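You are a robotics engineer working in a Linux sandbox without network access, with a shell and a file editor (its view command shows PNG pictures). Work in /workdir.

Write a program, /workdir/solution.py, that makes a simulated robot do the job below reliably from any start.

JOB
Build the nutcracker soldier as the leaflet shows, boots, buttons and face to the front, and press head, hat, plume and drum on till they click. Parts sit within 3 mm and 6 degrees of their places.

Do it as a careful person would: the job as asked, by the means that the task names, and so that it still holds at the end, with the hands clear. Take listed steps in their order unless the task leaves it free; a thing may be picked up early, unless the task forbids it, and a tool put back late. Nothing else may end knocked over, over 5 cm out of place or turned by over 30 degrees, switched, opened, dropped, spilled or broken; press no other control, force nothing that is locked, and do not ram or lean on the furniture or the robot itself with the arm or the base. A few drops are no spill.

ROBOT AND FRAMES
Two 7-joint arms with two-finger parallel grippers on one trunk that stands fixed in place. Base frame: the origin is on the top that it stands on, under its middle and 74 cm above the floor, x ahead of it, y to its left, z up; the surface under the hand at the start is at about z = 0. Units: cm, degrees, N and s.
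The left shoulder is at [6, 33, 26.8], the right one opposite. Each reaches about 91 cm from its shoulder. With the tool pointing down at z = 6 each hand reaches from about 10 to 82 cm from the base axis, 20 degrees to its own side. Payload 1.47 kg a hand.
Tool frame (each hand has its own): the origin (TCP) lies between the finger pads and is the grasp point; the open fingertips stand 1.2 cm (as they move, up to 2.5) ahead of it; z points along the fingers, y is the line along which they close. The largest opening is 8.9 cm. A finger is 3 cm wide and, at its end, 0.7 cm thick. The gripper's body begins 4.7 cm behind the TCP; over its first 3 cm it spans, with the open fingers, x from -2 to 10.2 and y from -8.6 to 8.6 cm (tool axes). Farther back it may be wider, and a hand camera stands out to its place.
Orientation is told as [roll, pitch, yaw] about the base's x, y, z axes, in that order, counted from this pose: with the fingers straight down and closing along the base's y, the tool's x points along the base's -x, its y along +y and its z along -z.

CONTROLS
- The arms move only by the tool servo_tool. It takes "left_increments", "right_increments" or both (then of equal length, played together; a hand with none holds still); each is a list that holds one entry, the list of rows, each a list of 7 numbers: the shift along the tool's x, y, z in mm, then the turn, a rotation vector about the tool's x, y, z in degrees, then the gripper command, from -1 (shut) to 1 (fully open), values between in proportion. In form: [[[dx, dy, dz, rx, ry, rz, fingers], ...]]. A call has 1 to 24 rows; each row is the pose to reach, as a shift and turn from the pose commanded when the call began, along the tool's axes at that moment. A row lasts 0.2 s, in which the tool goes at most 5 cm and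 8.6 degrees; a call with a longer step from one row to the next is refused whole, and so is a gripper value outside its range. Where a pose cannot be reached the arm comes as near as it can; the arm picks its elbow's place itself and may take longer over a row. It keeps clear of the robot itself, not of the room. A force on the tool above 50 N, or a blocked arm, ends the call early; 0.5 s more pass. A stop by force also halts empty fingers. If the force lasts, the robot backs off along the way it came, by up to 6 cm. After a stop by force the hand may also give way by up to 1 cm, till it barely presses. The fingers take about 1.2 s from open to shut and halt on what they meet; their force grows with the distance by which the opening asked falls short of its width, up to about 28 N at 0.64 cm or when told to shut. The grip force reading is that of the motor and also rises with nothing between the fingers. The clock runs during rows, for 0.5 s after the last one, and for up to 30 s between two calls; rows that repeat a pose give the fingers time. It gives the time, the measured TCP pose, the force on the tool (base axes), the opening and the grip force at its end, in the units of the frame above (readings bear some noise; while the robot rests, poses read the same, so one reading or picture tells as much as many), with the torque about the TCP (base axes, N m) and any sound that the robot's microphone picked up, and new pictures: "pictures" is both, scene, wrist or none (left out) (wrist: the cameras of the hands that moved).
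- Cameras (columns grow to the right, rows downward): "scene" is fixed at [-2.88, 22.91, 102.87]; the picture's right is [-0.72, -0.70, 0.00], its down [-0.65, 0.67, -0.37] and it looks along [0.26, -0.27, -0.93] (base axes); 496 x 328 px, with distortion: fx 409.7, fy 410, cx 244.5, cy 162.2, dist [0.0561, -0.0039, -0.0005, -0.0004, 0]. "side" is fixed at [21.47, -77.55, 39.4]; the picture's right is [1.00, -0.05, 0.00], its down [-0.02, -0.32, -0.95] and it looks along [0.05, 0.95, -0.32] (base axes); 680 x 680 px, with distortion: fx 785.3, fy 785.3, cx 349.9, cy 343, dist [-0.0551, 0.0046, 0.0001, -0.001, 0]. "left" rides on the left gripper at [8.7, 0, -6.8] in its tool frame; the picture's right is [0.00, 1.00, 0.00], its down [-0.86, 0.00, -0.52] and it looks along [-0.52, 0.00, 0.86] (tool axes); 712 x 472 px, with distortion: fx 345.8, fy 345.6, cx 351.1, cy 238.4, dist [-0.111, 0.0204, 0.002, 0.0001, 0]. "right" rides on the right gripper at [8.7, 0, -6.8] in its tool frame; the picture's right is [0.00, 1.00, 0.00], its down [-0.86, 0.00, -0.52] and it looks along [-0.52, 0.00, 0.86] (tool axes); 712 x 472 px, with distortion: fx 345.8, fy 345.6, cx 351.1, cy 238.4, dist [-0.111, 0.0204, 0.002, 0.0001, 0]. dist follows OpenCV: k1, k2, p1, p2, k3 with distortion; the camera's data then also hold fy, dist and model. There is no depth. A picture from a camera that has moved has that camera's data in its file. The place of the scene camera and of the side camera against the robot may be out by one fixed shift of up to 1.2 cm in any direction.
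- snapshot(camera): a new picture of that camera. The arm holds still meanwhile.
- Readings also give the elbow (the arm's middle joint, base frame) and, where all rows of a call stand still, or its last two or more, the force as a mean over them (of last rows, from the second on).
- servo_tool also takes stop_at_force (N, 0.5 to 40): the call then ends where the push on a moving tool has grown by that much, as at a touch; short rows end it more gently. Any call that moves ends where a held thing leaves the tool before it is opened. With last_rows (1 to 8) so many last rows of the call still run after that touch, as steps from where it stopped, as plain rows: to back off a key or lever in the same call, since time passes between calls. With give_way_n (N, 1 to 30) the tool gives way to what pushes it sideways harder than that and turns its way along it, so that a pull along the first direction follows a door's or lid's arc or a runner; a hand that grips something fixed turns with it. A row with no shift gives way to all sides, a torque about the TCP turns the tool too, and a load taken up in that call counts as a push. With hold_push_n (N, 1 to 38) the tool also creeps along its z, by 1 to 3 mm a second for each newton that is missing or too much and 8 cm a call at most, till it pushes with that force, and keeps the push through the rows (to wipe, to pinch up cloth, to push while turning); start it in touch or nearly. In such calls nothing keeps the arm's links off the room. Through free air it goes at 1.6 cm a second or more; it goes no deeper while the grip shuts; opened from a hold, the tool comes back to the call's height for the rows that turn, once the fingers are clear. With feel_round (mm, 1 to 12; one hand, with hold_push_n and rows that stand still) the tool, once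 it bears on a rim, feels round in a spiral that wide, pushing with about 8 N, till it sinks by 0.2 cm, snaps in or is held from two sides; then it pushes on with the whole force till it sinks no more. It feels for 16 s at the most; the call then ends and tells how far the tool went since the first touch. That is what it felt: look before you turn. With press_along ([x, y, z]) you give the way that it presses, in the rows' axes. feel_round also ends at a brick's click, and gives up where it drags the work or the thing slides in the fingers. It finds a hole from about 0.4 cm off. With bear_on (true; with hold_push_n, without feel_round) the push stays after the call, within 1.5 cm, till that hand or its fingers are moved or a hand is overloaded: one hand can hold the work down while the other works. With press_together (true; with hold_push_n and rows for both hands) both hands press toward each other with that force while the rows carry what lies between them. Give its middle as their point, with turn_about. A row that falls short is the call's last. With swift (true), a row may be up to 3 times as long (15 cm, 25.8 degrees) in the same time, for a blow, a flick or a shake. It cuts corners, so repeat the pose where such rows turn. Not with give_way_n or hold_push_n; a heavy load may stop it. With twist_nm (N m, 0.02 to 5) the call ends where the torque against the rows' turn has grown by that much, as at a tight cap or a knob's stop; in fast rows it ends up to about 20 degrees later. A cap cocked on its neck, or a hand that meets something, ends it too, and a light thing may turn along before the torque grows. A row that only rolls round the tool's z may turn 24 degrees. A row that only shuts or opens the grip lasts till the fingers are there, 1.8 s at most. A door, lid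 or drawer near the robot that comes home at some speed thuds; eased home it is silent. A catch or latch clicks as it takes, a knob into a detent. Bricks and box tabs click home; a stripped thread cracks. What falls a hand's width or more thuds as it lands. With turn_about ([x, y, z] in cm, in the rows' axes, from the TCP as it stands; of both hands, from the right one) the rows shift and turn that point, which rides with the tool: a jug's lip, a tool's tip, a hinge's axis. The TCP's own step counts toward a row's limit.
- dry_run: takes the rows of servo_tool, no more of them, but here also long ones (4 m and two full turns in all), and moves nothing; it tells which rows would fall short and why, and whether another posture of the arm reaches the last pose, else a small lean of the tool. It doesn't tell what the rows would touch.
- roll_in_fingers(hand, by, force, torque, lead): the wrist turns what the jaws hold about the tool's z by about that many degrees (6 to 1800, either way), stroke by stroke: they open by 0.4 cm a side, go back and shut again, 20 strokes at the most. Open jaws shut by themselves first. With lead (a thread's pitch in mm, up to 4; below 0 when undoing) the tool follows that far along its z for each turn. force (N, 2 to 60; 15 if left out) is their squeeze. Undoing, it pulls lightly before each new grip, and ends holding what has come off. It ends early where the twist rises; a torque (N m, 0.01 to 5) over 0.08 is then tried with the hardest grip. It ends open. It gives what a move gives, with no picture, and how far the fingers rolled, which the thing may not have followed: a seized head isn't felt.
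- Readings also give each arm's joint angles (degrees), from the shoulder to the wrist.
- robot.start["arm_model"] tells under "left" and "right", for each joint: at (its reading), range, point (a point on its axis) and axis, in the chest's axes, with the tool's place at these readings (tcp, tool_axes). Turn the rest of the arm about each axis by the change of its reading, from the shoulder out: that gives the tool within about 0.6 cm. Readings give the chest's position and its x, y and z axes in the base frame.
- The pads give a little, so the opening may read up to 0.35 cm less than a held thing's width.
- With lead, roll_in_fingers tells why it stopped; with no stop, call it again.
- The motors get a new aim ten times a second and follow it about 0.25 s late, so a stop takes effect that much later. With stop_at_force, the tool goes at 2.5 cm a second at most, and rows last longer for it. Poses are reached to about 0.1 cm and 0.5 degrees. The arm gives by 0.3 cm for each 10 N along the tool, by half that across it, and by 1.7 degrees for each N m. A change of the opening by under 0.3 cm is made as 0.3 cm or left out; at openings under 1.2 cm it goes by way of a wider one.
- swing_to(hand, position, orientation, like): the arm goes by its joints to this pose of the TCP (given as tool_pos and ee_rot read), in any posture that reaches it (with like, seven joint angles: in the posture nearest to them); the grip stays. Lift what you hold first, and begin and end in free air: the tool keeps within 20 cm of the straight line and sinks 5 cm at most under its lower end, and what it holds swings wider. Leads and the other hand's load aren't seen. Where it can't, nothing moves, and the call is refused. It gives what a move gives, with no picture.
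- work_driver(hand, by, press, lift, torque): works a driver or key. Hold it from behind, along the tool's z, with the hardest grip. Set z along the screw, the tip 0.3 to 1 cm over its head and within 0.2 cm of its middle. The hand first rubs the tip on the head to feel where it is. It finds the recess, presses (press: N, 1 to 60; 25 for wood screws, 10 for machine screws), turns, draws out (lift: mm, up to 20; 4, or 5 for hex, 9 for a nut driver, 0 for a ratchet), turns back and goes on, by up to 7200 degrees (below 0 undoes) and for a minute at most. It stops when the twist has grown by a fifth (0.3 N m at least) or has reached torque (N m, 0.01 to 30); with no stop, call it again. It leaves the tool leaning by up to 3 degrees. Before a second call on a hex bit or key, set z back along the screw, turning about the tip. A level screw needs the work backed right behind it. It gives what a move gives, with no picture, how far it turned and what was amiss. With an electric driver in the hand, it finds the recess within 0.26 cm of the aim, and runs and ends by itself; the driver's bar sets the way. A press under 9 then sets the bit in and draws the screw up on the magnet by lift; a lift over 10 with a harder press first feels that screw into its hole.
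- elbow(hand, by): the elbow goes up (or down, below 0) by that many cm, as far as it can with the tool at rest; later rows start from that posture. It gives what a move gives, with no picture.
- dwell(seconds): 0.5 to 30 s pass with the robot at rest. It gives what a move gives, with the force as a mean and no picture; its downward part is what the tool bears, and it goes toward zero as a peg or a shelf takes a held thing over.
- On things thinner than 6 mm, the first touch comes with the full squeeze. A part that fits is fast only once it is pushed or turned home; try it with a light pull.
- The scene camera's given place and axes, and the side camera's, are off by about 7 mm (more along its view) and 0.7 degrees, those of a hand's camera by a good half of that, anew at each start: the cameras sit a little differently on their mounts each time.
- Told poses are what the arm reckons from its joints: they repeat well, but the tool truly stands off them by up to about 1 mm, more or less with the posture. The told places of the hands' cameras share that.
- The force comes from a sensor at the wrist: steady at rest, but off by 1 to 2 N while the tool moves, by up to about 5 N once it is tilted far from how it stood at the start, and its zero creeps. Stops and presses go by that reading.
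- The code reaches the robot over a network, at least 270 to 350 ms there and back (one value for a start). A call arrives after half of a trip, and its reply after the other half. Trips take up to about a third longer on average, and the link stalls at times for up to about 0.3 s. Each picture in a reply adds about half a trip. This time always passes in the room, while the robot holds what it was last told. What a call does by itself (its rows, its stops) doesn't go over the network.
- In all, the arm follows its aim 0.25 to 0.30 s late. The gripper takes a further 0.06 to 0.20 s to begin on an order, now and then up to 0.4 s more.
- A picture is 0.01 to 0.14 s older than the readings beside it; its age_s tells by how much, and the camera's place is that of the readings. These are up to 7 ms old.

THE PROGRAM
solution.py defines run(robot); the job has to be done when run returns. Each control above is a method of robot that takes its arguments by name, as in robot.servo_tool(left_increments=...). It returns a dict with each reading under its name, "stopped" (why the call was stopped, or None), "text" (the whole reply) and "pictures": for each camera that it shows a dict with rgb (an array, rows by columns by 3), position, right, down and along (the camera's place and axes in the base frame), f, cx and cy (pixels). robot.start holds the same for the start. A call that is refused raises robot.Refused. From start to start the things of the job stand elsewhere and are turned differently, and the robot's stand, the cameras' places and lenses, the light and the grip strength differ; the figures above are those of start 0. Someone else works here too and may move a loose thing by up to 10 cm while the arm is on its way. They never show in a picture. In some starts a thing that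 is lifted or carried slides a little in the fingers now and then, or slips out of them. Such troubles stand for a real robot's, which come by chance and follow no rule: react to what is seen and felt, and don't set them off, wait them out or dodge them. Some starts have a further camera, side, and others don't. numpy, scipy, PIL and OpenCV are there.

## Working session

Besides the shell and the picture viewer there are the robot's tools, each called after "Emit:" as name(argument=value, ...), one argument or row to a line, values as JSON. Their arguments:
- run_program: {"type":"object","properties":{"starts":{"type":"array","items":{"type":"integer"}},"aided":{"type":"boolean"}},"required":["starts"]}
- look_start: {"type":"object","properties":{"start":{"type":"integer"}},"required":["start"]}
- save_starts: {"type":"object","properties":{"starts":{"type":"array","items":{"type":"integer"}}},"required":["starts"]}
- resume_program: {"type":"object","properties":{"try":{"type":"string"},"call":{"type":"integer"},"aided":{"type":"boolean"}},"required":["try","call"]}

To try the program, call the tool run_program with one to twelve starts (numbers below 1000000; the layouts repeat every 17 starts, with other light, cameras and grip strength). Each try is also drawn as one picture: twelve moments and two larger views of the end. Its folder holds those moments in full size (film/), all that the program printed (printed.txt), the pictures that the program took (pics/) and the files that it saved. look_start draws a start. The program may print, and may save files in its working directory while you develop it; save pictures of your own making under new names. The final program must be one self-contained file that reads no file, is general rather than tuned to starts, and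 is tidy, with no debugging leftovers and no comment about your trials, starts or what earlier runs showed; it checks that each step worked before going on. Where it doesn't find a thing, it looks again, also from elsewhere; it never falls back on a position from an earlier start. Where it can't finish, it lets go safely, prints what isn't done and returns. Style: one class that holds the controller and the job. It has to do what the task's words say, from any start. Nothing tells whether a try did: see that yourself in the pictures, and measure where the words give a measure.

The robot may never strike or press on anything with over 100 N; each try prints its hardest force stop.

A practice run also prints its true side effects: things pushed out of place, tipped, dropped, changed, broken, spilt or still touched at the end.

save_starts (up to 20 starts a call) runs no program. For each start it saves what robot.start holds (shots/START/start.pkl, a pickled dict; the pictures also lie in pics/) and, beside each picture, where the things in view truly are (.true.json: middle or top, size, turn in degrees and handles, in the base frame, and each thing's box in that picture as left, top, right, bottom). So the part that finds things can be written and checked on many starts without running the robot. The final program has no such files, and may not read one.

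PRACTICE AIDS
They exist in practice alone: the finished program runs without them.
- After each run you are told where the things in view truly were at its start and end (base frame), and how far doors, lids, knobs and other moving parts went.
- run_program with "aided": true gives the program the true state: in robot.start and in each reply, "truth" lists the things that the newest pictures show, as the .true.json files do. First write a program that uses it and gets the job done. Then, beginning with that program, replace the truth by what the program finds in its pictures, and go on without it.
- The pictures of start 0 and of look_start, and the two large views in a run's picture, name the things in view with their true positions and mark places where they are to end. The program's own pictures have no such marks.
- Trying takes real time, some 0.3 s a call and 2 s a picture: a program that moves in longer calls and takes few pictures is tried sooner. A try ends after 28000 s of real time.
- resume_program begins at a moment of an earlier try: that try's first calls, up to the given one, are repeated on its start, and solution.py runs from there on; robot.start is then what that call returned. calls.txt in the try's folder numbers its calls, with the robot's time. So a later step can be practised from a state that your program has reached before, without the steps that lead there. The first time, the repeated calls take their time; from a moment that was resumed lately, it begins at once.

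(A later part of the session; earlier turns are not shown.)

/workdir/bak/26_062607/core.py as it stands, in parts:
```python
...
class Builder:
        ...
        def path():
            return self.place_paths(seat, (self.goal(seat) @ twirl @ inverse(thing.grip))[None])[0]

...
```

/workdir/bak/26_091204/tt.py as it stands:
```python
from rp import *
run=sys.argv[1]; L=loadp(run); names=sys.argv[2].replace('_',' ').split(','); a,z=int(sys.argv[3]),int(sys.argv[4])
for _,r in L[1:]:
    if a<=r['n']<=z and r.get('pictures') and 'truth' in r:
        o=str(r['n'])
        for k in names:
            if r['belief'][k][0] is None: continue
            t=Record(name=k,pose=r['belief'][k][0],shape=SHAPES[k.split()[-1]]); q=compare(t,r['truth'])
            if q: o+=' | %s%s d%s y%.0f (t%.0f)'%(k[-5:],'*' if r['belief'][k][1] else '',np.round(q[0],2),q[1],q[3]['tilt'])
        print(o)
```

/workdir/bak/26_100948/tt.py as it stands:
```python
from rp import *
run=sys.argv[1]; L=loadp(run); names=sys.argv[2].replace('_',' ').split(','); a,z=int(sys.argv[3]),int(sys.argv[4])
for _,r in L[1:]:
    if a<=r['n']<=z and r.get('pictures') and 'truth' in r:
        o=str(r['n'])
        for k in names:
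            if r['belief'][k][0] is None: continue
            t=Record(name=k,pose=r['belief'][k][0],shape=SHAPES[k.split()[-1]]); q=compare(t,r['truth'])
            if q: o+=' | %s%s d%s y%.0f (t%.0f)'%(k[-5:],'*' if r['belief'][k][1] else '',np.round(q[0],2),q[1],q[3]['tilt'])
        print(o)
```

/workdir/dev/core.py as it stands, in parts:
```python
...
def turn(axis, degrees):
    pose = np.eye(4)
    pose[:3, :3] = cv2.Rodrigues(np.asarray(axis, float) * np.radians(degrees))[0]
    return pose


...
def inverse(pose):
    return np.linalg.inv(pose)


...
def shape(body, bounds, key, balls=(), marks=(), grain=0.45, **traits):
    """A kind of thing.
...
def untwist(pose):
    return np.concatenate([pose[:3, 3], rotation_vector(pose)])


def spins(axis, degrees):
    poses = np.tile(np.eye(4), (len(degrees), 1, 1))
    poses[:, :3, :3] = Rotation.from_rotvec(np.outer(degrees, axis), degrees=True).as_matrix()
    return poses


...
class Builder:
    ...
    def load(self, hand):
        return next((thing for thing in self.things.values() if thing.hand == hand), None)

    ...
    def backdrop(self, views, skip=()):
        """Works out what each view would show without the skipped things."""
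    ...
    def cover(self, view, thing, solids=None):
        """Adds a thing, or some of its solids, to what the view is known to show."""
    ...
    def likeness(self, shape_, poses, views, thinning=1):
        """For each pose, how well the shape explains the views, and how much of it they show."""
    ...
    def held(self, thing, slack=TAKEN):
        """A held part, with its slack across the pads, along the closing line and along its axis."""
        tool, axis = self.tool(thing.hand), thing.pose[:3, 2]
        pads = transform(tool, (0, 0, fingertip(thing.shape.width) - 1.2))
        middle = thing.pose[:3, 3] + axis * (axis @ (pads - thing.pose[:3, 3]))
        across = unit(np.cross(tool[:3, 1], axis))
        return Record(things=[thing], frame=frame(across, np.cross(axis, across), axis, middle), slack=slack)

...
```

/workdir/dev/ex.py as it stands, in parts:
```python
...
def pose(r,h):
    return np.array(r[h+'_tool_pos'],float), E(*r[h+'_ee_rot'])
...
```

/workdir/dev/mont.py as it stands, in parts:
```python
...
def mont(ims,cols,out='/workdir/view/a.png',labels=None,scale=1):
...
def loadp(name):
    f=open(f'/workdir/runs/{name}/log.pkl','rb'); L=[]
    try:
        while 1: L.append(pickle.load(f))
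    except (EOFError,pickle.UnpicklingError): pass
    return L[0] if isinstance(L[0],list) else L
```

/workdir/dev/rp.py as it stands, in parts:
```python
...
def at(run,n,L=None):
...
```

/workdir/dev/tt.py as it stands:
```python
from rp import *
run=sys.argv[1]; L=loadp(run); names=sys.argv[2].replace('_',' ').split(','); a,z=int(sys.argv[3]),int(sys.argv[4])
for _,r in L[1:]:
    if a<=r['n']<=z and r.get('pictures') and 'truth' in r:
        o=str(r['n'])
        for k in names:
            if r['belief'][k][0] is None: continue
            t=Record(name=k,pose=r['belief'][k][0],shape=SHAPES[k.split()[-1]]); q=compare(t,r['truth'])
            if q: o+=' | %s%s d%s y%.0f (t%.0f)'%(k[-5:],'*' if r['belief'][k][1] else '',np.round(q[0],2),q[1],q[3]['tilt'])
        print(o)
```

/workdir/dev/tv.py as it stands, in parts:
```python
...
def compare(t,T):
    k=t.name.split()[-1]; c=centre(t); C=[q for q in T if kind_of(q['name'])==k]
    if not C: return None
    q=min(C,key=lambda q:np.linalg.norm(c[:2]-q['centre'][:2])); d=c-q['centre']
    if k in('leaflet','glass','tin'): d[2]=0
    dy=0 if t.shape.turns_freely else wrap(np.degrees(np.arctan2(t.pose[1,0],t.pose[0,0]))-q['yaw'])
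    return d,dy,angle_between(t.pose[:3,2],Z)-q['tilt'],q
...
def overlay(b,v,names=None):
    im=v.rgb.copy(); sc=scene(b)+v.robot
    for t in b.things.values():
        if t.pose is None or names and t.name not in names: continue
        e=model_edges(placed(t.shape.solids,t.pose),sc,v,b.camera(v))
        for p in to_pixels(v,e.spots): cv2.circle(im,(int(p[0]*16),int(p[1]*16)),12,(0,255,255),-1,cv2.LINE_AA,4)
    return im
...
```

Emit:
run_program(
  starts=[2,0],
  aided=true,
)

```text
start 2: the program ran to its end; ended at 799 s after 241 calls; force stops 0; side effects: none; picture: runs/022_start2/film.png
truly, at the start (base frame, cm): nutcracker plinth middle [29.4, 5.1, 1.6], turned -149.0 degrees; booted leg middle [26.0, 45.7, 1.1], turned -149.0 degrees; booted leg middle [41.8, 41.3, 4.8], turned 42.0 degrees; soldier coat middle [23.9, -10.2, 3.9], turned -62.0 degrees; soldier arm middle [31.9, 18.0, 3.7], turned 148.0 degrees; soldier arm middle [37.7, 17.7, 3.7], turned 126.0 degrees; gilt staff middle [36.4, 28.6, 8.3], turned -82.0 degrees; soldier head middle [19.0, -18.7, 1.9], turned 132.0 degrees; soldier hat middle [34.8, -7.4, 1.9], turned -107.0 degrees; hat plume middle [35.4, 34.4, 3.2], turned -82.0 degrees; toy drum middle [39.5, -19.7, 1.4], turned -129.0 degrees; art brush middle [39.0, 58.2, 12.6], turned -72.0 degrees; art brush middle [40.0, 58.8, 12.6], turned -40.0 degrees; nutcracker leaflet middle [59.4, -0.8, 13.3], turned -87.0 degrees; art brush middle [40.5, 60.5, 12.6], turned 8.0 degrees; drying rack middle [28.9, 30.5, 1.2], turned -82.0 degrees
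truly, at the end (base frame, cm): nutcracker plinth middle [29.4, 5.1, 1.6], turned -149.0 degrees; booted leg middle [22.5, 44.0, 1.1], turned -146.0 degrees; booted leg middle [41.8, 41.3, 4.8], turned 42.0 degrees; soldier coat middle [23.9, -10.2, 3.9], turned -62.0 degrees; soldier arm middle [31.9, 18.0, 3.7], turned 148.0 degrees; soldier arm middle [37.7, 17.7, 3.7], turned 126.0 degrees; gilt staff middle [36.4, 28.6, 8.3], turned -82.0 degrees; soldier head middle [17.5, -16.9, 1.9], turned 132.0 degrees; soldier hat middle [34.8, -7.4, 1.9], turned -107.0 degrees; hat plume middle [35.4, 34.4, 3.2], turned -82.0 degrees; toy drum middle [39.5, -19.7, 1.4], turned -129.0 degrees; art brush middle [39.0, 58.2, 12.6], turned -72.0 degrees; art brush middle [40.0, 58.8, 12.6], turned -40.0 degrees; tall glass middle [38.3, 60.1, 7.5], turned -90.0 degrees; art brush middle [40.5, 60.5, 12.6], turned 8.0 degrees; art brush middle [39.8, 61.5, 12.5], turned 5.0 degrees
Traceback (most recent call last):
  File "/workdir/dev/dev.py", line 40, in run
    b.build(); b.finish()
    ~~~~~~~^^
  File "/workdir/dev/e12.py", line 39, in build
    raise SystemError
SystemError

real 563 cpu 64 mem 251

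start 0: the program ran to its end; ended at 301 s after 88 calls; force stops 0; side effects: none; picture: runs/022_start0/film.png
truly, at the start (base frame, cm): nutcracker plinth middle [27.9, 0.7, 1.6], turned -99.0 degrees; booted leg middle [27.8, 38.4, 1.1], turned 180.0 degrees; booted leg middle [21.4, 11.7, 4.8], turned -87.0 degrees; soldier coat middle [13.2, -0.2, 3.9], turned -19.0 degrees; soldier arm middle [4.2, 7.6, 3.7], turned 60.0 degrees; soldier arm middle [20.4, 35.2, 0.7], turned -81.0 degrees; gilt staff middle [28.7, 19.1, 8.3], turned -90.0 degrees; soldier head middle [18.4, -24.3, 2.6], turned -114.0 degrees; soldier hat middle [13.3, -13.8, 1.9], turned -120.0 degrees; hat plume middle [28.5, 25.0, 3.2], turned -90.0 degrees; toy drum middle [35.1, -27.6, 1.4], turned -72.0 degrees; nutcracker leaflet middle [50.3, 3.5, 13.3], turned -91.0 degrees; art brush middle [29.0, 48.2, 12.6], turned -72.0 degrees; art brush middle [30.0, 48.8, 12.6], turned -40.0 degrees; art brush middle [30.5, 50.5, 12.6], turned 8.0 degrees; drying rack middle [21.5, 22.0, 1.2], turned -90.0 degrees
truly, at the end (base frame, cm): nutcracker plinth middle [33.1, 3.0, 1.6], turned -99.0 degrees; booted leg middle [27.8, 38.4, 1.1], turned 180.0 degrees; booted leg middle [21.4, 11.7, 4.8], turned -87.0 degrees; soldier coat middle [13.2, -0.2, 3.9], turned -19.0 degrees; soldier arm middle [4.2, 7.6, 3.7], turned 60.0 degrees; soldier arm middle [19.7, 38.9, 0.7], turned -81.0 degrees; gilt staff middle [28.7, 19.1, 8.3], turned -90.0 degrees; soldier head middle [18.4, -24.3, 2.6], turned -114.0 degrees; soldier hat middle [13.3, -13.8, 1.9], turned -120.0 degrees; hat plume middle [28.5, 25.0, 3.2], turned -90.0 degrees; toy drum middle [35.1, -27.6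, 1.4], turned -72.0 degrees; art brush middle [29.0, 48.2, 12.6], turned -72.0 degrees; art brush middle [30.0, 48.8, 12.6], turned -40.0 degrees; art brush middle [29.8, 51.5, 12.5], turned 5.0 degrees; art brush middle [30.5, 50.5, 12.6], turned 8.0 degrees; tall glass middle [28.3, 50.1, 7.5], turned -90.0 degrees
Traceback (most recent call last):
  File "/workdir/dev/dev.py", line 40, in run
    b.build(); b.finish()
    ~~~~~~~^^
  File "/workdir/dev/e12.py", line 39, in build
    raise SystemError
SystemError

real 220 cpu 35 mem 239
```

```bash
cd /workdir/runs; grep -hE "TRIAL|touch .* end|STOP [^t]" 022_start*/notes.txt | cut -c1-150
```

```text
53 210 survey TRIAL no plan one leg axial 0
54 210 survey TRIAL no plan one leg axial 45
55 210 survey TRIAL no plan one leg axial 0
56 210 survey TRIAL no plan one leg roll 0
57 210 survey TRIAL no plan one leg push 0
58 210 survey TRIAL no plan one arm axial 0
59 210 survey TRIAL no plan one arm axial 45
60 210 survey TRIAL no plan one arm axial 0
61 210 survey TRIAL no plan one arm roll 0
71 243 survey TRIAL one arm push 0 0 along 3.8 across 0.1 turned 0 [-0.2  0.1  0.1]
37 151 survey touch -0.08 end -0.09
41 160 survey TRIAL head axial 0 3 along 4.5 across -0.0 turned 0 [-1.7 -0.3  4.3]
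56 214 survey TRIAL no plan head axial 45
63 234 survey touch -0.04 end -0.05
67 243 survey TRIAL head axial 0 8 along 4.4 across -0.0 turned 0 [2.  2.7 8.2]
89 318 survey touch -0.10 end -1.01
93 328 survey TRIAL head roll 0 3 along 1.5 across 0.0 turned -180 [ 0.2 -0.4 -0.5]
118 407 survey TRIAL head push 0 0 along 3.8 across 0.1 turned -180 [ 0.1 -0.1 -0.1]
142 483 survey touch 0.26 end -0.53
146 492 survey TRIAL other leg axial 0 3 along 0.0 across 0.0 turned -1 [0.2 0.3 2.9]
169 569 survey touch -0.17 end -1.12
173 579 survey TRIAL other leg axial 45 3 along 0.1 across 0.0 turned 0 [-0.1  0.2  0.2]
193 645 survey touch 0.26 end -0.48
197 655 survey TRIAL other leg axial 0 8 along 0.1 across 0.0 turned -1 [-0.8 -0.5  7.9]
212 706 survey TRIAL no plan other leg roll 0
222 731 survey TRIAL other leg push 0 0 along 3.8 across 0.0 turned 5 [-1.  -0.4  0. ]
```

```bash
cd /workdir/dev; export OMP_NUM_THREADS=1 OPENBLAS_NUM_THREADS=1; awk '$1>=147 && $1<=166' ../runs/021_start14/notes.txt | cut -c1-120; python - <<'E'
from rp import *
L=loadp('021_start14')
for _,r in L[1:]:
    if 140<=r['n']<=212 and r.get('pictures'):
        q=[q for q in r['truth'] if 'coat' in q['name']]; print(r['n'],[(x['centre'],x['tilt']) for x in q],end='; ')
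print()
L=loadp('021_start16'); p=None
for _,r in L[1:]:
    q=[(q['centre'],q['yaw']) for q in r.get('truth') or [] if 'rack' in q['name']]
    if q and q!=p: print(r['n'],q); p=q
E
awk '$1>=165 && $1<=228' ../runs/021_start16/notes.txt | grep -v firm | cut -c1-120
```

```text
147 535 coat refind coat True [ 31.19 -22.98   3.85] 0
147 535 coat still lost []
149 543 coat plan left plinth 0.4 [  -0.38   -0.65    4.82   90.   -155.88   -0.  ]
151 550 coat inspect 0.00 0.0 []
155 560 coat DROPPED coat
155 560 coat STOP stopped in row 6 (left hand): the held thing left the tool; the comman
155 560 coat recover ['coat']
158 572 coat refind coat False [ 30.8  -23.05   3.85] 180
162 588 coat REFUSED swing_to it found no way there; nothing moved {'position': array([ 28.2, -22.2,  32.7]), 'orientati
165 599 coat closely coat False 3 [34.59 14.44 12.64] 0
142 [([31.2, -23.0, 3.9], 0)]; 143 [([31.2, -23.0, 3.9], 0)]; 144 [([31.2, -23.0, 3.9], 0)]; 147 [([31.2, -23.0, 3.9], 0)]; 148 [([31.2, -23.0, 3.9], 0)]; 149 [([31.2, -23.0, 3.9], 0)]; 151 [([31.2, -23.0, 3.9], 0)]; 152 [([31.2, -23.0, 3.9], 0)]; 155 [([30.9, -23.3, 3.9], 0)]; 156 [([28.5, -24.0, 11.1], 12)]; 157 [([33.8, -24.2, 11.2], 12)]; 158 [([31.7, -20.2, 11.1], 12)]; 159 [([30.9, -21.7, 10.6], 2)]; 160 [([31.1, -22.5, 10.9], 17)]; 165 [([30.2, -22.9, 10.8], 17)]; 166 [([24.6, 14.0, 31.0], 0)]; 167 [([28.1, 24.6, 30.9], 0)]; 168 [([31.4, 22.0, 30.9], 0)]; 169 [([28.0, 31.4, 30.9], 0)]; 176 [([23.8, 61.4, 56.8], 5)]; 177 [([23.8, 61.4, 56.8], 5)]; 178 [([23.8, 61.4, 56.8], 5)]; 179 [([23.8, 61.4, 56.8], 5)]; 180 [([23.8, 61.4, 56.8], 5)]; 183 [([23.8, 61.4, 56.8], 5)]; 184 [([23.8, 61.4, 56.8], 5)]; 190 [([30.2, -25.7, 10.9], 11)]; 191 [([34.2, -23.2, 10.6], 8)]; 194 [([28.8, -21.1, 10.6], 8)]; 195 [([37.8, -23.5, 2.6], 90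)]; 196 [([37.8, -23.6, 2.6], 90)]; 197 [([37.8, -23.6, 2.6], 90)]; 200 [([37.8, -23.6, 2.6], 90)]; 201 [([37.8, -23.6, 2.6], 90)]; 202 [([37.8, -23.6, 2.6], 90)]; 203 [([37.8, -23.6, 2.6], 90)]; 206 [([37.8, -23.6, 2.6], 90)]; 207 [([37.8, -23.6, 2.6], 90)]; 208 [([37.8, -23.6, 2.6], 90)]; 209 [([37.8, -23.6, 2.6], 90)]; 210 [([37.8, -23.6, 2.6], 90)]; 211 [([37.8, -23.6, 2.6], 90)]; 212 [([37.8, -23.6, 2.6], 90)]; 
1 [([20.3, -2.7, 1.6], 157.0), ([52.2, 5.2, 13.3], -84.0), ([27.4, 24.9, 1.2], -98.0)]
4 [([20.3, -2.7, 1.6], 157.0), ([27.4, 24.9, 1.2], -98.0), ([52.2, 5.2, 13.3], -84.0)]
5 [([20.3, -2.7, 1.6], 157.0), ([27.4, 24.9, 1.2], -98.0)]
6 [([20.3, -2.7, 1.6], 157.0), ([27.4, 24.9, 1.2], -98.0), ([52.2, 5.2, 13.3], -84.0)]
7 [([20.3, -2.7, 1.6], 157.0), ([27.4, 24.9, 1.2], -98.0)]
8 [([20.3, -2.7, 1.6], 157.0)]
9 [([20.3, -2.7, 1.6], 157.0), ([52.2, 5.2, 13.3], -84.0)]
11 [([20.3, -2.7, 1.6], 157.0)]
12 [([20.3, -2.7, 1.6], 157.0), ([52.2, 5.2, 13.3], -84.0)]
13 [([20.3, -2.7, 1.6], 157.0)]
15 [([20.3, -2.7, 1.6], 157.0), ([52.2, 5.2, 13.3], -84.0), ([27.4, 24.9, 1.2], -98.0)]
18 [([20.3, -2.7, 1.6], 157.0), ([27.4, 24.9, 1.2], -98.0), ([52.2, 5.2, 13.3], -84.0)]
22 [([20.3, -2.7, 1.6], 157.0), ([52.2, 5.2, 13.3], -84.0)]
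23 [([20.3, -2.7, 1.6], 157.0)]
26 [([20.3, -2.7, 1.6], 157.0), ([52.2, 5.2, 13.3], -84.0), ([27.4, 24.9, 1.2], -98.0)]
28 [([20.3, -2.7, 1.6], 157.0), ([27.4, 24.9, 1.2], -98.0), ([52.2, 5.2, 13.3], -84.0)]
38 [([20.3, -2.7, 1.6], 157.0)]
39 [([20.3, -2.7, 1.6], 157.0), ([27.4, 24.9, 1.2], -98.0), ([52.2, 5.2, 13.3], -84.0)]
46 [([20.3, -2.7, 1.6], 157.0), ([52.2, 5.2, 13.3], -84.0), ([27.4, 24.9, 1.2], -98.0)]
47 [([20.3, -2.7, 1.6], 157.0), ([27.4, 24.9, 1.2], -98.0), ([52.2, 5.2, 13.3], -84.0)]
49 [([20.3, -2.7, 1.6], 157.0), ([52.2, 5.2, 13.3], -84.0), ([27.4, 24.9, 1.2], -98.0)]
50 [([20.3, -2.7, 1.6], 157.0), ([27.4, 24.9, 1.2], -98.0), ([52.2, 5.2, 13.3], -84.0)]
52 [([20.3, -2.7, 1.6], 157.0), ([27.4, 24.9, 1.2], -98.0)]
53 [([20.3, -2.7, 1.6], 157.0), ([27.4, 24.9, 1.2], -98.0), ([52.2, 5.2, 13.3], -84.0)]
60 [([20.3, -2.7, 1.6], 157.0), ([27.4, 24.8, 1.2], -97.0), ([52.2, 5.2, 13.3], -84.0)]
64 [([20.3, -2.7, 1.6], 157.0), ([27.4, 24.7, 1.2], -97.0), ([52.2, 5.2, 13.3], -84.0)]
68 [([20.3, -2.7, 1.6], 157.0), ([27.6, 24.6, 1.2], -97.0), ([52.2, 5.2, 13.3], -84.0)]
72 [([20.3, -2.7, 1.6], 157.0), ([27.5, 24.5, 1.2], -96.0), ([52.2, 5.2, 13.3], -84.0)]
76 [([20.3, -2.7, 1.6], 157.0), ([27.6, 24.4, 1.2], -96.0), ([52.2, 5.2, 13.3], -84.0)]
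81 [([20.3, -2.7, 1.6], 157.0), ([52.2, 5.2, 13.3], -84.0), ([27.6, 24.4, 1.2], -96.0)]
84 [([20.3, -2.7, 1.6], 157.0), ([27.6, 24.4, 1.2], -96.0), ([52.2, 5.2, 13.3], -84.0)]
85 [([20.3, -2.7, 1.6], 157.0), ([52.2, 5.2, 13.3], -84.0), ([27.6, 24.4, 1.2], -96.0)]
86 [([20.3, -2.7, 1.6], 157.0), ([27.6, 24.4, 1.2], -96.0), ([52.2, 5.2, 13.3], -84.0)]
87 [([20.3, -2.7, 1.6], 157.0), ([52.2, 5.2, 13.3], -84.0), ([27.6, 24.4, 1.2], -96.0)]
91 [([20.3, -2.7, 1.6], 157.0), ([27.6, 24.4, 1.2], -96.0), ([52.2, 5.2, 13.3], -84.0)]
92 [([20.3, -2.7, 1.6], 157.0), ([52.2, 5.2, 13.3], -84.0), ([27.6, 24.4, 1.2], -96.0)]
97 [([20.3, -2.7, 1.6], 157.0), ([27.6, 24.4, 1.2], -96.0), ([52.2, 5.2, 13.3], -84.0)]
102 [([20.3, -2.7, 1.6], 157.0), ([52.2, 5.2, 13.3], -84.0), ([27.6, 24.4, 1.2], -96.0)]
105 [([20.3, -2.7, 1.6], 157.0), ([27.6, 24.4, 1.2], -96.0), ([52.2, 5.2, 13.3], -84.0)]
109 [([20.3, -2.7, 1.6], 157.0), ([52.2, 5.2, 13.3], -84.0), ([27.6, 24.4, 1.2], -96.0)]
111 [([20.3, -2.7, 1.6], 157.0), ([27.6, 24.4, 1.2], -96.0), ([52.2, 5.2, 13.3], -84.0)]
113 [([20.3, -2.7, 1.6], 157.0), ([52.2, 5.2, 13.3], -84.0), ([27.6, 24.4, 1.2], -96.0)]
114 [([20.3, -2.7, 1.6], 157.0), ([27.6, 24.4, 1.2], -96.0), ([52.2, 5.2, 13.3], -84.0)]
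115 [([20.3, -2.7, 1.6], 157.0), ([52.2, 5.2, 13.3], -84.0), ([27.6, 24.4, 1.2], -96.0)]
119 [([20.3, -2.7, 1.6], 157.0), ([27.6, 24.4, 1.2], -96.0), ([52.2, 5.2, 13.3], -84.0)]
121 [([20.3, -2.7, 1.6], 157.0), ([52.2, 5.2, 13.3], -84.0), ([27.6, 24.4, 1.2], -96.0)]
123 [([20.3, -2.7, 1.6], 157.0), ([27.6, 24.4, 1.2], -96.0), ([52.2, 5.2, 13.3], -84.0)]
125 [([20.3, -2.7, 1.6], 157.0), ([52.2, 5.2, 13.3], -84.0), ([27.6, 24.4, 1.2], -96.0)]
132 [([20.3, -2.7, 1.6], 157.0), ([27.6, 24.4, 1.2], -96.0), ([52.2, 5.2, 13.3], -84.0)]
134 [([20.3, -2.7, 1.6], 157.0), ([52.2, 5.2, 13.3], -84.0), ([27.6, 24.4, 1.2], -96.0)]
135 [([20.3, -2.7, 1.6], 157.0), ([27.6, 24.4, 1.2], -96.0), ([52.2, 5.2, 13.3], -84.0)]
140 [([20.3, -2.7, 1.6], 157.0), ([52.2, 5.2, 13.3], -84.0), ([27.6, 24.4, 1.2], -96.0)]
141 [([20.3, -2.7, 1.6], 157.0)]
142 [([20.3, -2.7, 1.6], 157.0), ([27.6, 24.4, 1.2], -96.0), ([52.2, 5.2, 13.3], -84.0)]
146 [([20.3, -2.7, 1.6], 157.0)]
147 [([20.3, -2.7, 1.6], 157.0), ([52.2, 5.2, 13.3], -84.0), ([27.6, 24.4, 1.2], -96.0)]
148 [([20.3, -2.7, 1.6], 157.0), ([27.6, 24.4, 1.2], -96.0), ([52.2, 5.2, 13.3], -84.0)]
150 [([20.3, -2.7, 1.6], 157.0), ([52.2, 5.2, 13.3], -84.0), ([27.6, 24.4, 1.2], -96.0)]
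151 [([20.3, -2.7, 1.6], 157.0)]
152 [([20.3, -2.7, 1.6], 157.0), ([27.6, 24.4, 1.2], -96.0), ([52.2, 5.2, 13.3], -84.0)]
168 [([20.3, -2.7, 1.6], 157.0)]
169 [([20.3, -2.7, 1.6], 157.0), ([27.6, 24.4, 1.2], -96.0), ([52.2, 5.2, 13.3], -84.0)]
171 [([20.3, -2.7, 1.6], 157.0), ([27.6, 24.4, 1.2], -96.0)]
173 [([20.3, -2.7, 1.6], 157.0), ([27.6, 24.4, 1.2], -96.0), ([52.2, 5.2, 13.3], -84.0)]
174 [([20.3, -2.7, 1.6], 157.0)]
175 [([20.3, -2.7, 1.6], 157.0), ([27.6, 24.4, 1.2], -96.0)]
176 [([20.3, -2.7, 1.6], 157.0), ([27.6, 24.4, 1.2], -96.0), ([52.2, 5.2, 13.3], -84.0)]
179 [([20.3, -2.7, 1.6], 157.0), ([27.6, 24.4, 1.2], -96.0)]
180 [([20.3, -2.7, 1.6], 157.0), ([27.6, 24.4, 1.2], -96.0), ([52.2, 5.2, 13.3], -84.0)]
187 [([20.4, -2.7, 1.6], 157.0), ([27.6, 24.4, 1.2], -96.0), ([52.2, 5.2, 13.3], -84.0)]
193 [([20.4, -2.7, 1.6], 157.0), ([27.6, 24.4, 1.2], -96.0)]
197 [([20.4, -2.7, 1.6], 157.0)]
200 [([20.4, -2.7, 1.6], 157.0), ([52.2, 5.2, 13.3], -84.0), ([27.6, 24.4, 1.2], -96.0)]
201 [([20.4, -2.7, 1.6], 157.0), ([27.6, 24.4, 1.2], -96.0), ([52.2, 5.2, 13.3], -84.0)]
204 [([20.4, -2.7, 1.6], 157.0)]
205 [([20.4, -2.7, 1.6], 157.0), ([27.6, 24.4, 1.2], -96.0), ([52.2, 5.2, 13.3], -84.0)]
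208 [([20.4, -2.7, 1.6], 157.0), ([52.2, 5.2, 13.3], -84.0), ([27.6, 24.4, 1.2], -96.0)]
209 [([20.4, -2.7, 1.6], 157.0), ([27.6, 24.4, 1.2], -96.0), ([52.2, 5.2, 13.3], -84.0)]
211 [([20.4, -2.7, 1.6], 157.0), ([52.2, 5.2, 13.3], -84.0), ([27.6, 24.4, 1.2], -96.0)]
212 [([20.4, -2.7, 1.6], 157.0), ([27.6, 24.4, 1.2], -96.0), ([52.2, 5.2, 13.3], -84.0)]
215 [([20.4, -2.7, 1.6], 157.0)]
216 [([20.4, -2.7, 1.6], 157.0), ([27.6, 24.4, 1.2], -96.0), ([52.2, 5.2, 13.3], -84.0)]
218 [([20.4, -2.7, 1.6], 157.0), ([27.6, 24.4, 1.2], -96.0)]
219 [([20.4, -2.7, 1.6], 157.0), ([27.6, 24.4, 1.2], -96.0), ([52.2, 5.2, 13.3], -84.0)]
220 [([20.4, -2.7, 1.6], 157.0), ([27.6, 24.4, 1.2], -96.0)]
221 [([20.4, -2.7, 1.6], 157.0)]
222 [([20.4, -2.7, 1.6], 157.0), ([52.2, 5.2, 13.3], -84.0)]
224 [([20.4, -2.7, 1.6], 157.0)]
225 [([20.4, -2.7, 1.6], 157.0), ([52.2, 5.2, 13.3], -84.0)]
226 [([20.4, -2.7, 1.6], 157.0)]
231 [([20.4, -2.7, 1.6], 157.0), ([27.6, 24.4, 1.2], -96.0)]
235 [([20.4, -2.7, 1.6], 157.0)]
236 [([20.4, -2.7, 1.6], 157.0), ([27.6, 24.4, 1.2], -96.0), ([52.2, 5.2, 13.3], -84.0)]
244 [([20.4, -2.7, 1.6], 157.0)]
245 [([20.4, -2.7, 1.6], 157.0), ([27.6, 24.4, 1.2], -96.0)]
246 [([20.4, -2.7, 1.6], 157.0), ([27.6, 24.4, 1.2], -96.0), ([52.2, 5.2, 13.3], -84.0)]
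247 [([20.4, -2.7, 1.6], 157.0), ([27.6, 24.4, 1.2], -96.0)]
248 [([20.4, -2.7, 1.6], 157.0)]
249 [([20.4, -2.7, 1.6], 157.0), ([27.6, 24.4, 1.2], -96.0), ([52.2, 5.2, 13.3], -84.0)]
251 [([20.4, -2.7, 1.6], 157.0), ([27.6, 24.4, 1.2], -96.0)]
252 [([20.4, -2.7, 1.6], 157.0), ([27.6, 24.4, 1.2], -96.0), ([52.2, 5.2, 13.3], -84.0)]
253 [([20.4, -2.7, 1.6], 157.0)]
254 [([20.4, -2.7, 1.6], 157.0), ([27.6, 24.4, 1.2], -96.0)]
255 [([20.4, -2.7, 1.6], 157.0), ([27.6, 24.4, 1.2], -96.0), ([52.2, 5.2, 13.3], -84.0)]
258 [([20.4, -2.7, 1.6], 157.0), ([27.6, 24.4, 1.2], -96.0)]
259 [([20.4, -2.7, 1.6], 157.0)]
260 [([20.4, -2.7, 1.6], 157.0), ([27.6, 24.4, 1.2], -96.0)]
262 [([20.4, -2.7, 1.6], 157.0), ([27.6, 24.4, 1.2], -96.0), ([52.2, 5.2, 13.3], -84.0)]
265 [([20.4, -2.7, 1.6], 157.0), ([27.6, 24.3, 1.2], -96.0), ([52.2, 5.2, 13.3], -84.0)]
266 [([20.4, -2.7, 1.6], 157.0), ([52.2, 5.2, 13.3], -84.0), ([27.6, 24.3, 1.2], -96.0)]
267 [([20.4, -2.7, 1.6], 157.0), ([27.6, 24.3, 1.2], -96.0), ([52.2, 5.2, 13.3], -84.0)]
272 [([20.4, -2.7, 1.6], 157.0), ([52.2, 5.2, 13.3], -84.0), ([27.6, 24.3, 1.2], -96.0)]
273 [([20.4, -2.7, 1.6], 157.0), ([27.6, 24.3, 1.2], -96.0), ([52.2, 5.2, 13.3], -84.0)]
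279 [([20.4, -2.6, 1.6], 157.0), ([27.6, 24.3, 1.2], -96.0), ([52.2, 5.2, 13.3], -84.0)]
280 [([20.4, -2.7, 1.6], 157.0), ([27.6, 24.3, 1.2], -96.0), ([52.2, 5.2, 13.3], -84.0)]
284 [([20.4, -2.7, 1.6], 157.0), ([52.2, 5.2, 13.3], -84.0), ([27.6, 24.3, 1.2], -96.0)]
285 [([20.4, -2.7, 1.6], 157.0), ([27.6, 24.3, 1.2], -96.0), ([52.2, 5.2, 13.3], -84.0)]
300 [([20.4, -2.7, 1.6], 157.0), ([52.2, 5.2, 13.3], -84.0), ([27.6, 24.3, 1.2], -96.0)]
301 [([20.4, -2.7, 1.6], 157.0), ([27.6, 24.3, 1.2], -96.0), ([52.2, 5.2, 13.3], -84.0)]
302 [([20.4, -2.7, 1.6], 157.0), ([27.6, 24.3, 1.2], -96.0)]
313 [([20.4, -2.7, 1.6], 157.0), ([27.6, 24.3, 1.2], -96.0), ([52.2, 5.2, 13.3], -84.0)]
314 [([20.4, -2.7, 1.6], 157.0), ([27.6, 24.3, 1.2], -96.0)]
315 [([20.4, -2.7, 1.6], 157.0), ([27.6, 24.3, 1.2], -96.0), ([52.2, 5.2, 13.3], -84.0)]
318 [([20.4, -2.7, 1.6], 157.0), ([27.6, 24.3, 1.2], -96.0)]
319 [([20.4, -2.7, 1.6], 157.0)]
321 [([20.4, -2.7, 1.6], 157.0), ([27.6, 24.3, 1.2], -96.0)]
322 [([20.4, -2.7, 1.6], 157.0), ([27.6, 24.3, 1.2], -96.0), ([52.2, 5.2, 13.3], -84.0)]
325 [([20.4, -2.7, 1.6], 157.0), ([27.6, 24.3, 1.2], -96.0)]
326 [([20.4, -2.7, 1.6], 157.0), ([27.6, 24.3, 1.2], -96.0), ([52.2, 5.2, 13.3], -84.0)]
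327 [([20.4, -2.7, 1.6], 157.0), ([27.6, 24.3, 1.2], -96.0)]
328 [([20.4, -2.7, 1.6], 157.0)]
329 [([20.4, -2.7, 1.6], 157.0), ([27.6, 24.3, 1.2], -96.0)]
332 [([20.4, -2.7, 1.6], 157.0)]
171 598 one leg refind one leg True [20.41 22.17  5.95] 0
171 598 one leg still lost []
176 610 one leg plan right plinth 0.4 [ -0.02  -0.02   6.43 -63.5  153.31   8.36]
179 621 one leg inspect 0.02 0.3 []
183 630 one leg grip [ 0.01 -0.05  0.05 -0.31 -0.35 -1.13]
184 634 one leg line True [ 1.14  0.11  4.06  0.13 -0.02  0.06] [-0.01  0.    0.01  0.07 -0.02 -0.12]
185 637 one leg line True [-0.04 -0.06  1.71  0.16  0.03  0.07] [-0.01  0.01  0.01  0.1   0.03 -0.15]
186 639 one leg STOP touch
186 639 one leg in [-0.24  0.   -1.17 -0.05 -0.09 -0.04] 1.19
187 644 one leg stirred 0.07
188 646 one leg STOP touch
188 646 one leg home 0.07
192 655 one leg audit one leg 0.95 [ 0.01 -0.01  0.01] t 0.1 s 1.1 0.18
194 662 other leg plan left rack 9.7 [   2.2     0.59    5.53   13.69 -104.33   10.51]
199 679 other leg inspect 0.05 1.4 ['staff']
199 679 other leg recover ['staff']
206 705 other leg refind staff False [34.97 21.24  9.72] 20
213 728 other leg closely staff False 3 [36.43 20.7   7.62] 15
226 772 other leg refind staff True [34.5  20.77  8.32] 0
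226 772 other leg still lost []
226 772 other leg plan left rack 9.9 [   2.18    0.64    5.53   14.93 -104.2    11.46]
```

```bash
cd /workdir/dev; export OMP_NUM_THREADS=1 OPENBLAS_NUM_THREADS=1; python - <<'E'
from rp import *
L=loadp('021_start14')
print([(r['n'],r['left_opening'],r['left_gripper_force']) for _,r in L[1:] if r['n'] in (154,155,156,160,190,195,196) and 'left_opening' in r])
ims=[]
for n in (155,156): b,v,r=at('021_start14',n,L); ims.append(cv2.resize(v.rgb,(534,354)))
L=loadp('021_start16')
for n in (52,53):
    b,v,r=at('021_start16',n,L); ims.append(cv2.resize(overlay(b,v,['one leg']),(534,354)))
mont(ims,2)
E
awk '$1>=50 && $1<=62' ../runs/021_start16/notes.txt | cut -c1-120; python tt.py 021_start16 one_leg 50 62
```

```text
[(154, 5.16, 26.8), (155, 3.91, 0.7), (156, 0.79, 27.6), (160, 0.79, 27.9), (190, 0.79, 27.9), (195, 0.0, 17.1), (196, 0.0, 16.9)]
53 196 one leg firm 0.60 19 [-0.01 -0.   -0.   -0.25  0.16 -0.  ]
53 196 one leg SLID 0.91 34 [-0.38 -0.74 -0.11 -5.21  2.44 -3.3 ]
53 196 one leg line True [-0.34 -0.84  4.02 -5.39  2.3  -3.22] [ 0.  0.  0. -0.  0. -0.]
54 198 one leg firm 0.87 31 [-0.    0.    0.    0.    0.02 -0.02]
54 198 one leg line True [-0.06  0.05  1.66  0.08  0.05 -0.01] [-0.    0.    0.    0.    0.02 -0.02]
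55 200 one leg STOP touch
55 200 one leg in [ 0.96 -0.   -0.75 -0.13 -0.15 -0.  ] 1.21
56 206 one leg stirred 1.19
57 207 one leg firm 0.90 31 [-0.01  0.    0.    0.01  0.06 -0.  ]
57 207 one leg line True [ 0.05 -0.1   1.63 -0.06 -0.24 -0.14] [-0.01  0.    0.    0.01  0.06 -0.  ]
58 209 one leg firm 0.91 31 [-0.    0.    0.    0.02  0.04 -0.  ]
58 209 one leg line True [ 0.07 -0.01  1.6  -0.04 -0.24 -0.17] [-0.    0.    0.    0.02  0.04 -0.  ]
59 211 one leg STOP touch
59 211 one leg in [ 0.96 -0.07 -0.73 -0.   -0.07  0.29] 1.20
60 216 one leg stirred 1.20
61 218 one leg firm 0.87 31 [ 0.    0.    0.    0.05 -0.01 -0.02]
61 218 one leg line True [-0.02 -0.11  1.61 -0.04 -0.14  0.03] [ 0.    0.    0.    0.05 -0.01 -0.02]
62 219 one leg firm 0.87 30 [ 0.   -0.    0.    0.04 -0.01 -0.03]
62 219 one leg line True [ 0.2  -0.17  1.63 -0.05 -0.16  0.02] [ 0.   -0.    0.    0.04 -0.01 -0.03]
50 | e leg* d[-0.69  0.09 -0.27] y78 (t75)
53 | e leg* d[-0.74  0.36  0.13] y114 (t2)
54 | e leg* d[-0.75  0.66 -0.14] y110 (t4)
57 | e leg* d[-0.69  0.66 -0.07] y110 (t4)
58 | e leg* d[-0.65  0.66 -0.1 ] y110 (t4)
61 | e leg* d[-0.74  0.7  -0.08] y111 (t4)
62 | e leg* d[-0.74  0.7  -0.06] y111 (t4)Traceback (most recent call last):
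  File "<stdin>", line 8, in <module>
  File "/workdir/dev/tv.py", line 18, in overlay
    im=v.rgb.copy(); sc=scene(b)+v.robot
       ^^^^^
AttributeError: 'NoneType' object has no attribute 'rgb'
```

View /workdir/view/a.png

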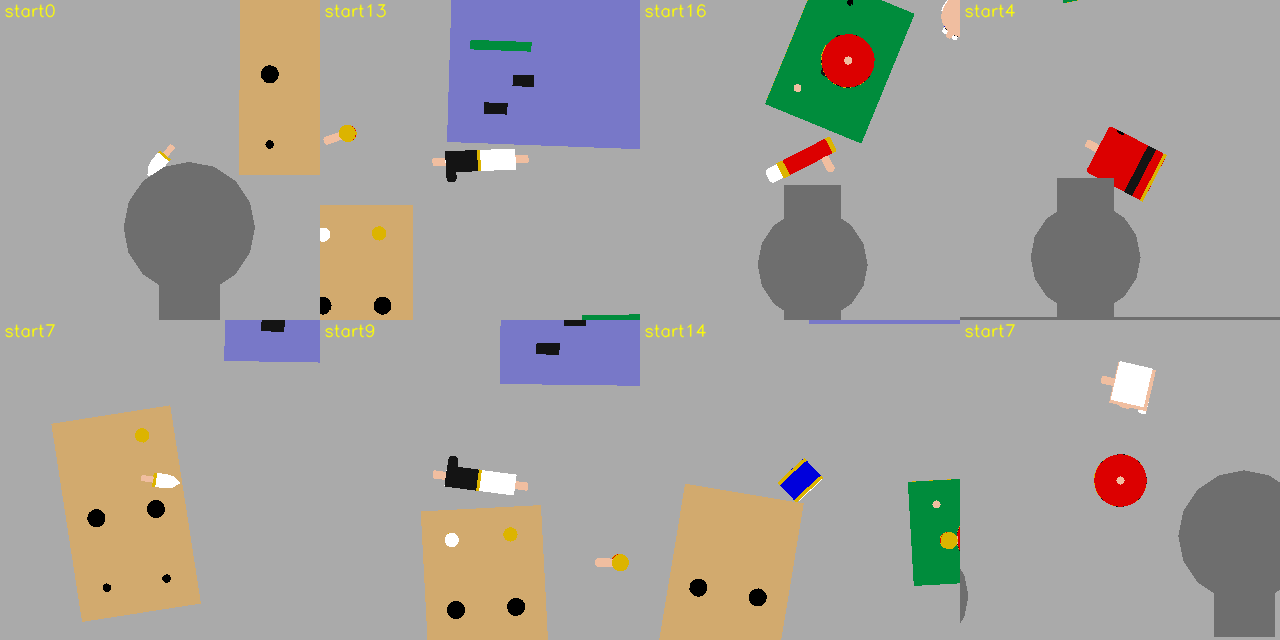

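```bash
cd /workdir/dev; export OMP_NUM_THREADS=1 OPENBLAS_NUM_THREADS=1; awk '$1>=30 && $1<=52' ../runs/021_start16/notes.txt | cut -c1-120; python tt.py 021_start16 one_leg 30 50; H=110 python rp.py 021_start16 one_leg 46 47 50 53
```

```text
31 119 survey mount [-0.02 -0.1   0.41  0.   -0.04 -0.41] [ 0.27  0.25  0.09 -0.3   0.07 -0.33]
35 146 one leg plan left plinth 3.8 [ -2.     0.03   7.63 155.53  -1.1   89.8 ]
40 162 one leg inspect 0.02 0.3 []
44 170 one leg grip [ -0.06   0.01   0.01   0.37   0.15 118.74]
44 170 one leg firm 0.95 50 [ 0.   -0.    0.   -0.   -0.   -0.06]
44 170 one leg put failed
47 181 one leg put failed
31 | e leg d[-0.03 -0.02 -0.03] y-1 (t90)
32 | e leg d[-0.02  0.01 -0.02] y1 (t90)
35 | e leg d[-0.02  0.01 -0.02] y1 (t90)
40 | e leg d[0.02 0.01 0.07] y-9 (t90)
41 | e leg d[-0.    0.01  0.07] y-15 (t90)
44 | e leg* d[ 0.06 -0.07  0.03] y-14 (t90)
46 | e leg* d[-0.5   0.57 -0.33] y-47 (t92)
47 | e leg* d[-0.77  0.14 -0.34] y89 (t77)
49 | e leg* d[-0.5   0.62 -0.35] y-47 (t92)
50 | e leg* d[-0.69  0.09 -0.27] y78 (t75)
```

View /workdir/view/a.png

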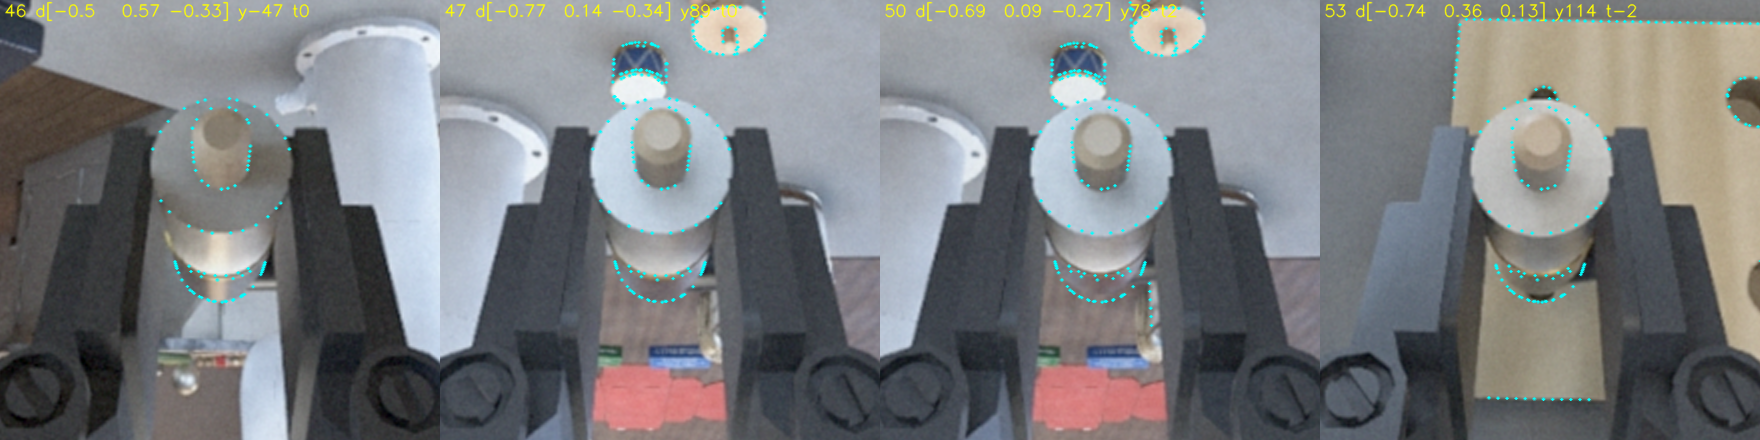

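```bash
cd /workdir/dev; export OMP_NUM_THREADS=1 OPENBLAS_NUM_THREADS=1; cat > q25.py <<'E'
from rp import *
import re
out=[]
for f in sorted(sum([glob.glob(f'/workdir/runs/{p}*') for p in sys.argv[1:]],[])):
    run=os.path.basename(f); L=None
    for l in open(f+'/notes.txt'):
        m=re.match(r'(\d+) \d+ (.*) grip \[',l)
        if not m or m[2].split()[-1] not in('leg','arm','head','coat'): continue
        L=L or loadp(run); b,v,r=at(run,int(m[1]),L); t=b.things[m[2]]
        if not t.hand or v is None or not compare(t,r['truth']): continue
        t.seat=None; t.taken=t.grip; b.backdrop([v]); b.fit([b.held(t,TAKEN*[1,1,1,1,1,.01])],[v],(6,3)); p=t.pose
        def err():
            d,dy,dt,q=compare(t,r['truth']); return np.linalg.norm(d),(dy if q['tilt']<60 else np.nan)
        b.backdrop([v],skip=[t.name]); b.cover(v,t,t.shape.body); A=np.arange(0,360,3); me,ar=b.likeness(t.shape.marks,p@spins(Z,A),[v]); me=ndimage.gaussian_filter1d(me,.7,mode='wrap')
        P=[0]; least=.35*me.max()+.65*min(np.median(me),0); mm=me.copy()
        while len(P)<13 and mm.max()>least: P.append(A[mm.argmax()]); mm[(mm.argmax()+np.arange(-4,5))%len(mm)]=-np.inf
        C=[]
        for a in P:
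            t.pose=p@turn(Z,a); g=b.held(t); sh=b.fit([g],[v],(5,3,2))[0]; c,s=b.likeness(t.shape.marks,t.pose[None],[v]); C.append((untwist(inverse(p)@t.pose)[5],g.score,c[0],s[0],sh,*err()))
        out.append((run,m[1],m[2],np.array(C)))
pickle.dump(out,open('/tmp/grip%s.pkl'%sys.argv[1],'wb'))
E
python q25.py 021 & python q25.py 019 014; wait
cat > q26.py <<'E'
import pickle,numpy as np
np.set_printoptions(precision=2,suppress=True,linewidth=200)
D=pickle.load(open('/tmp/grip021.pkl','rb'))+pickle.load(open('/tmp/grip019.pkl','rb')); print(len(D))
for run,n,name,C in D:
    s=C[:,1]+.07*C[:,2]-3*(np.arange(len(C))>0); k=s.argmax()
    if abs(C[k,0])>8 or C[k,5]>.2 or abs(C[k,6])>5: print(run,n,name,'first',C[0],'won',C[k])
E
python q26.py
```

```text
224
021_start0 217 one arm first [-0.29 94.65  0.    0.    0.89  0.09   nan] won [-131.32   98.47    0.      0.      0.91    1.44     nan]
021_start14 88 one leg first [ 0.43 87.1   0.    0.    0.9   0.09   nan] won [59.28 93.68  0.    0.    0.89  0.52   nan]
021_start14 325 other arm first [-0.11 87.58  0.    0.    0.87  0.18   nan] won [153.3   91.99   0.     0.     0.89   1.66    nan]
021_start14 358 other arm first [ 0.24 92.2   0.    0.    0.88  0.06   nan] won [-10.7   96.52   0.83   1.48   0.92   0.21    nan]
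021_start14 393 other arm first [ 2.39 92.    0.    0.    0.96  0.13   nan] won [43.05 96.35  0.    0.    0.97  0.47   nan]
021_start16 44 one leg first [ -0.46  44.31 -58.72  36.24   0.94   0.13    nan] won [118.74  49.41   0.     0.     0.96   0.89    nan]
021_start2 45 other leg first [ -0.52 103.51   0.     0.     0.96   0.08    nan] won [ 39.08 111.01  -5.21   1.9    0.99   0.38    nan]
021_start7 63 one leg first [-0.92 87.86  3.78 28.29  0.9   0.15   nan] won [102.29  91.51   0.     0.     0.91   0.8     nan]
021_start7 274 other arm first [ 0.15 85.13  0.    0.    0.95  0.16   nan] won [-19.    93.08   0.     0.     0.96   0.2     nan]
021_start7 320 head first [  0.54 115.04 488.36 376.1    0.92   0.15    nan] won [-61.17 120.18 717.55 361.79   0.92   0.35    nan]
014_start1 138 coat first [   -0.44   104.84 -2288.39   873.18     0.62     0.08   118.82] won [-119.31  197.82  -43.52   74.      0.98    0.07   -0.06]
014_start14 136 one leg first [ 0.84 88.4   0.    0.    0.87  0.13   nan] won [-38.12  94.74   0.     0.     0.89   0.43    nan]
014_start16 62 one leg first [  2.51 156.71 186.81 331.42   0.94   0.06    nan] won [ 13.39 156.07 248.91 289.86   0.92   0.05    nan]
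014_start16 279 other arm first [   0.75    0.23 1588.84  535.61    0.37    0.45   -1.  ] won [   0.75    0.23 1588.84  535.61    0.37    0.45   -1.  ]
014_start2 168 head first [   0.49   95.16 2761.92 1500.97    0.93    0.13     nan] won [ -57.28   88.44 2904.85 1533.79    0.9     0.3      nan]
014_start3 44 other leg first [-0.3  86.31  0.    0.    0.89  0.07   nan] won [45.69 92.94  0.   10.99  0.9   0.45   nan]
014_start3 206 coat first [   -0.17    96.1  -1385.84   578.16     0.63     0.08   110.82] won [-156.41  164.27    0.      0.      0.97    0.08  -45.42]
014_start6 120 other leg first [ 1.41 79.27  0.    0.    0.91  0.05   nan] won [-23.37  86.23   0.     0.     0.96   0.21    nan]
014_start8 67 one leg first [ -1.1   82.42 404.2  398.24   0.84   0.26    nan] won [ 30.63 111.48 598.5  531.53   0.98   0.05    nan]
014_start9 65 other leg first [ 0.66 81.49  0.    0.    0.9   0.1    nan] won [ 8.6  88.58  0.    0.    0.87  0.13   nan]
014_start9 141 one arm first [  -0.04   84.69 1518.35  538.56    0.97    0.21   -0.04] won [  -0.04   84.69 1518.35  538.56    0.97    0.21   -0.04]
019_start1 95 other leg first [ 0.62 93.53  0.    0.    0.9   0.15   nan] won [60.06 97.63  0.    2.41  0.9   0.57   nan]
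019_start10 131 other leg first [-0.93 75.89  0.    0.    0.92  0.1    nan] won [30.34 82.27  0.    0.    0.94  0.24   nan]
019_start11 42 one leg first [-0.73 93.98  0.    0.    0.95  0.02   nan] won [ 89.3  100.27   0.     0.     0.97   0.72    nan]
019_start11 97 other leg first [ -0.43  66.6  186.27  79.22   0.93   0.1     nan] won [-22.71  68.41 239.62  93.46   0.97   0.12    nan]
019_start3 44 other leg first [-0.44 82.04  0.    0.    0.91  0.09   nan] won [-77.17  87.32   0.     0.     0.9    0.68    nan]
019_start6 224 head first [ -0.24 107.44 791.51 547.92   0.95   0.11    nan] won [-22.33 110.85 887.71 545.49   0.94   0.17    nan]
019_start7 65 other leg first [ -0.48  36.81 117.58 115.68   0.91   0.4     nan] won [ 47.95  50.69 757.51 470.28   0.98   0.08    nan]
019_start8 132 other leg first [-1.11 68.44 -5.82 73.58  1.    0.09   nan] won [41.76 74.4   0.    0.    0.98  0.44   nan]
019_start8 188 coat first [  0.28   2.35 123.35 233.16   0.65   1.51    nan] won [  7.83   2.97 201.11 269.5    0.65   1.51    nan]
```

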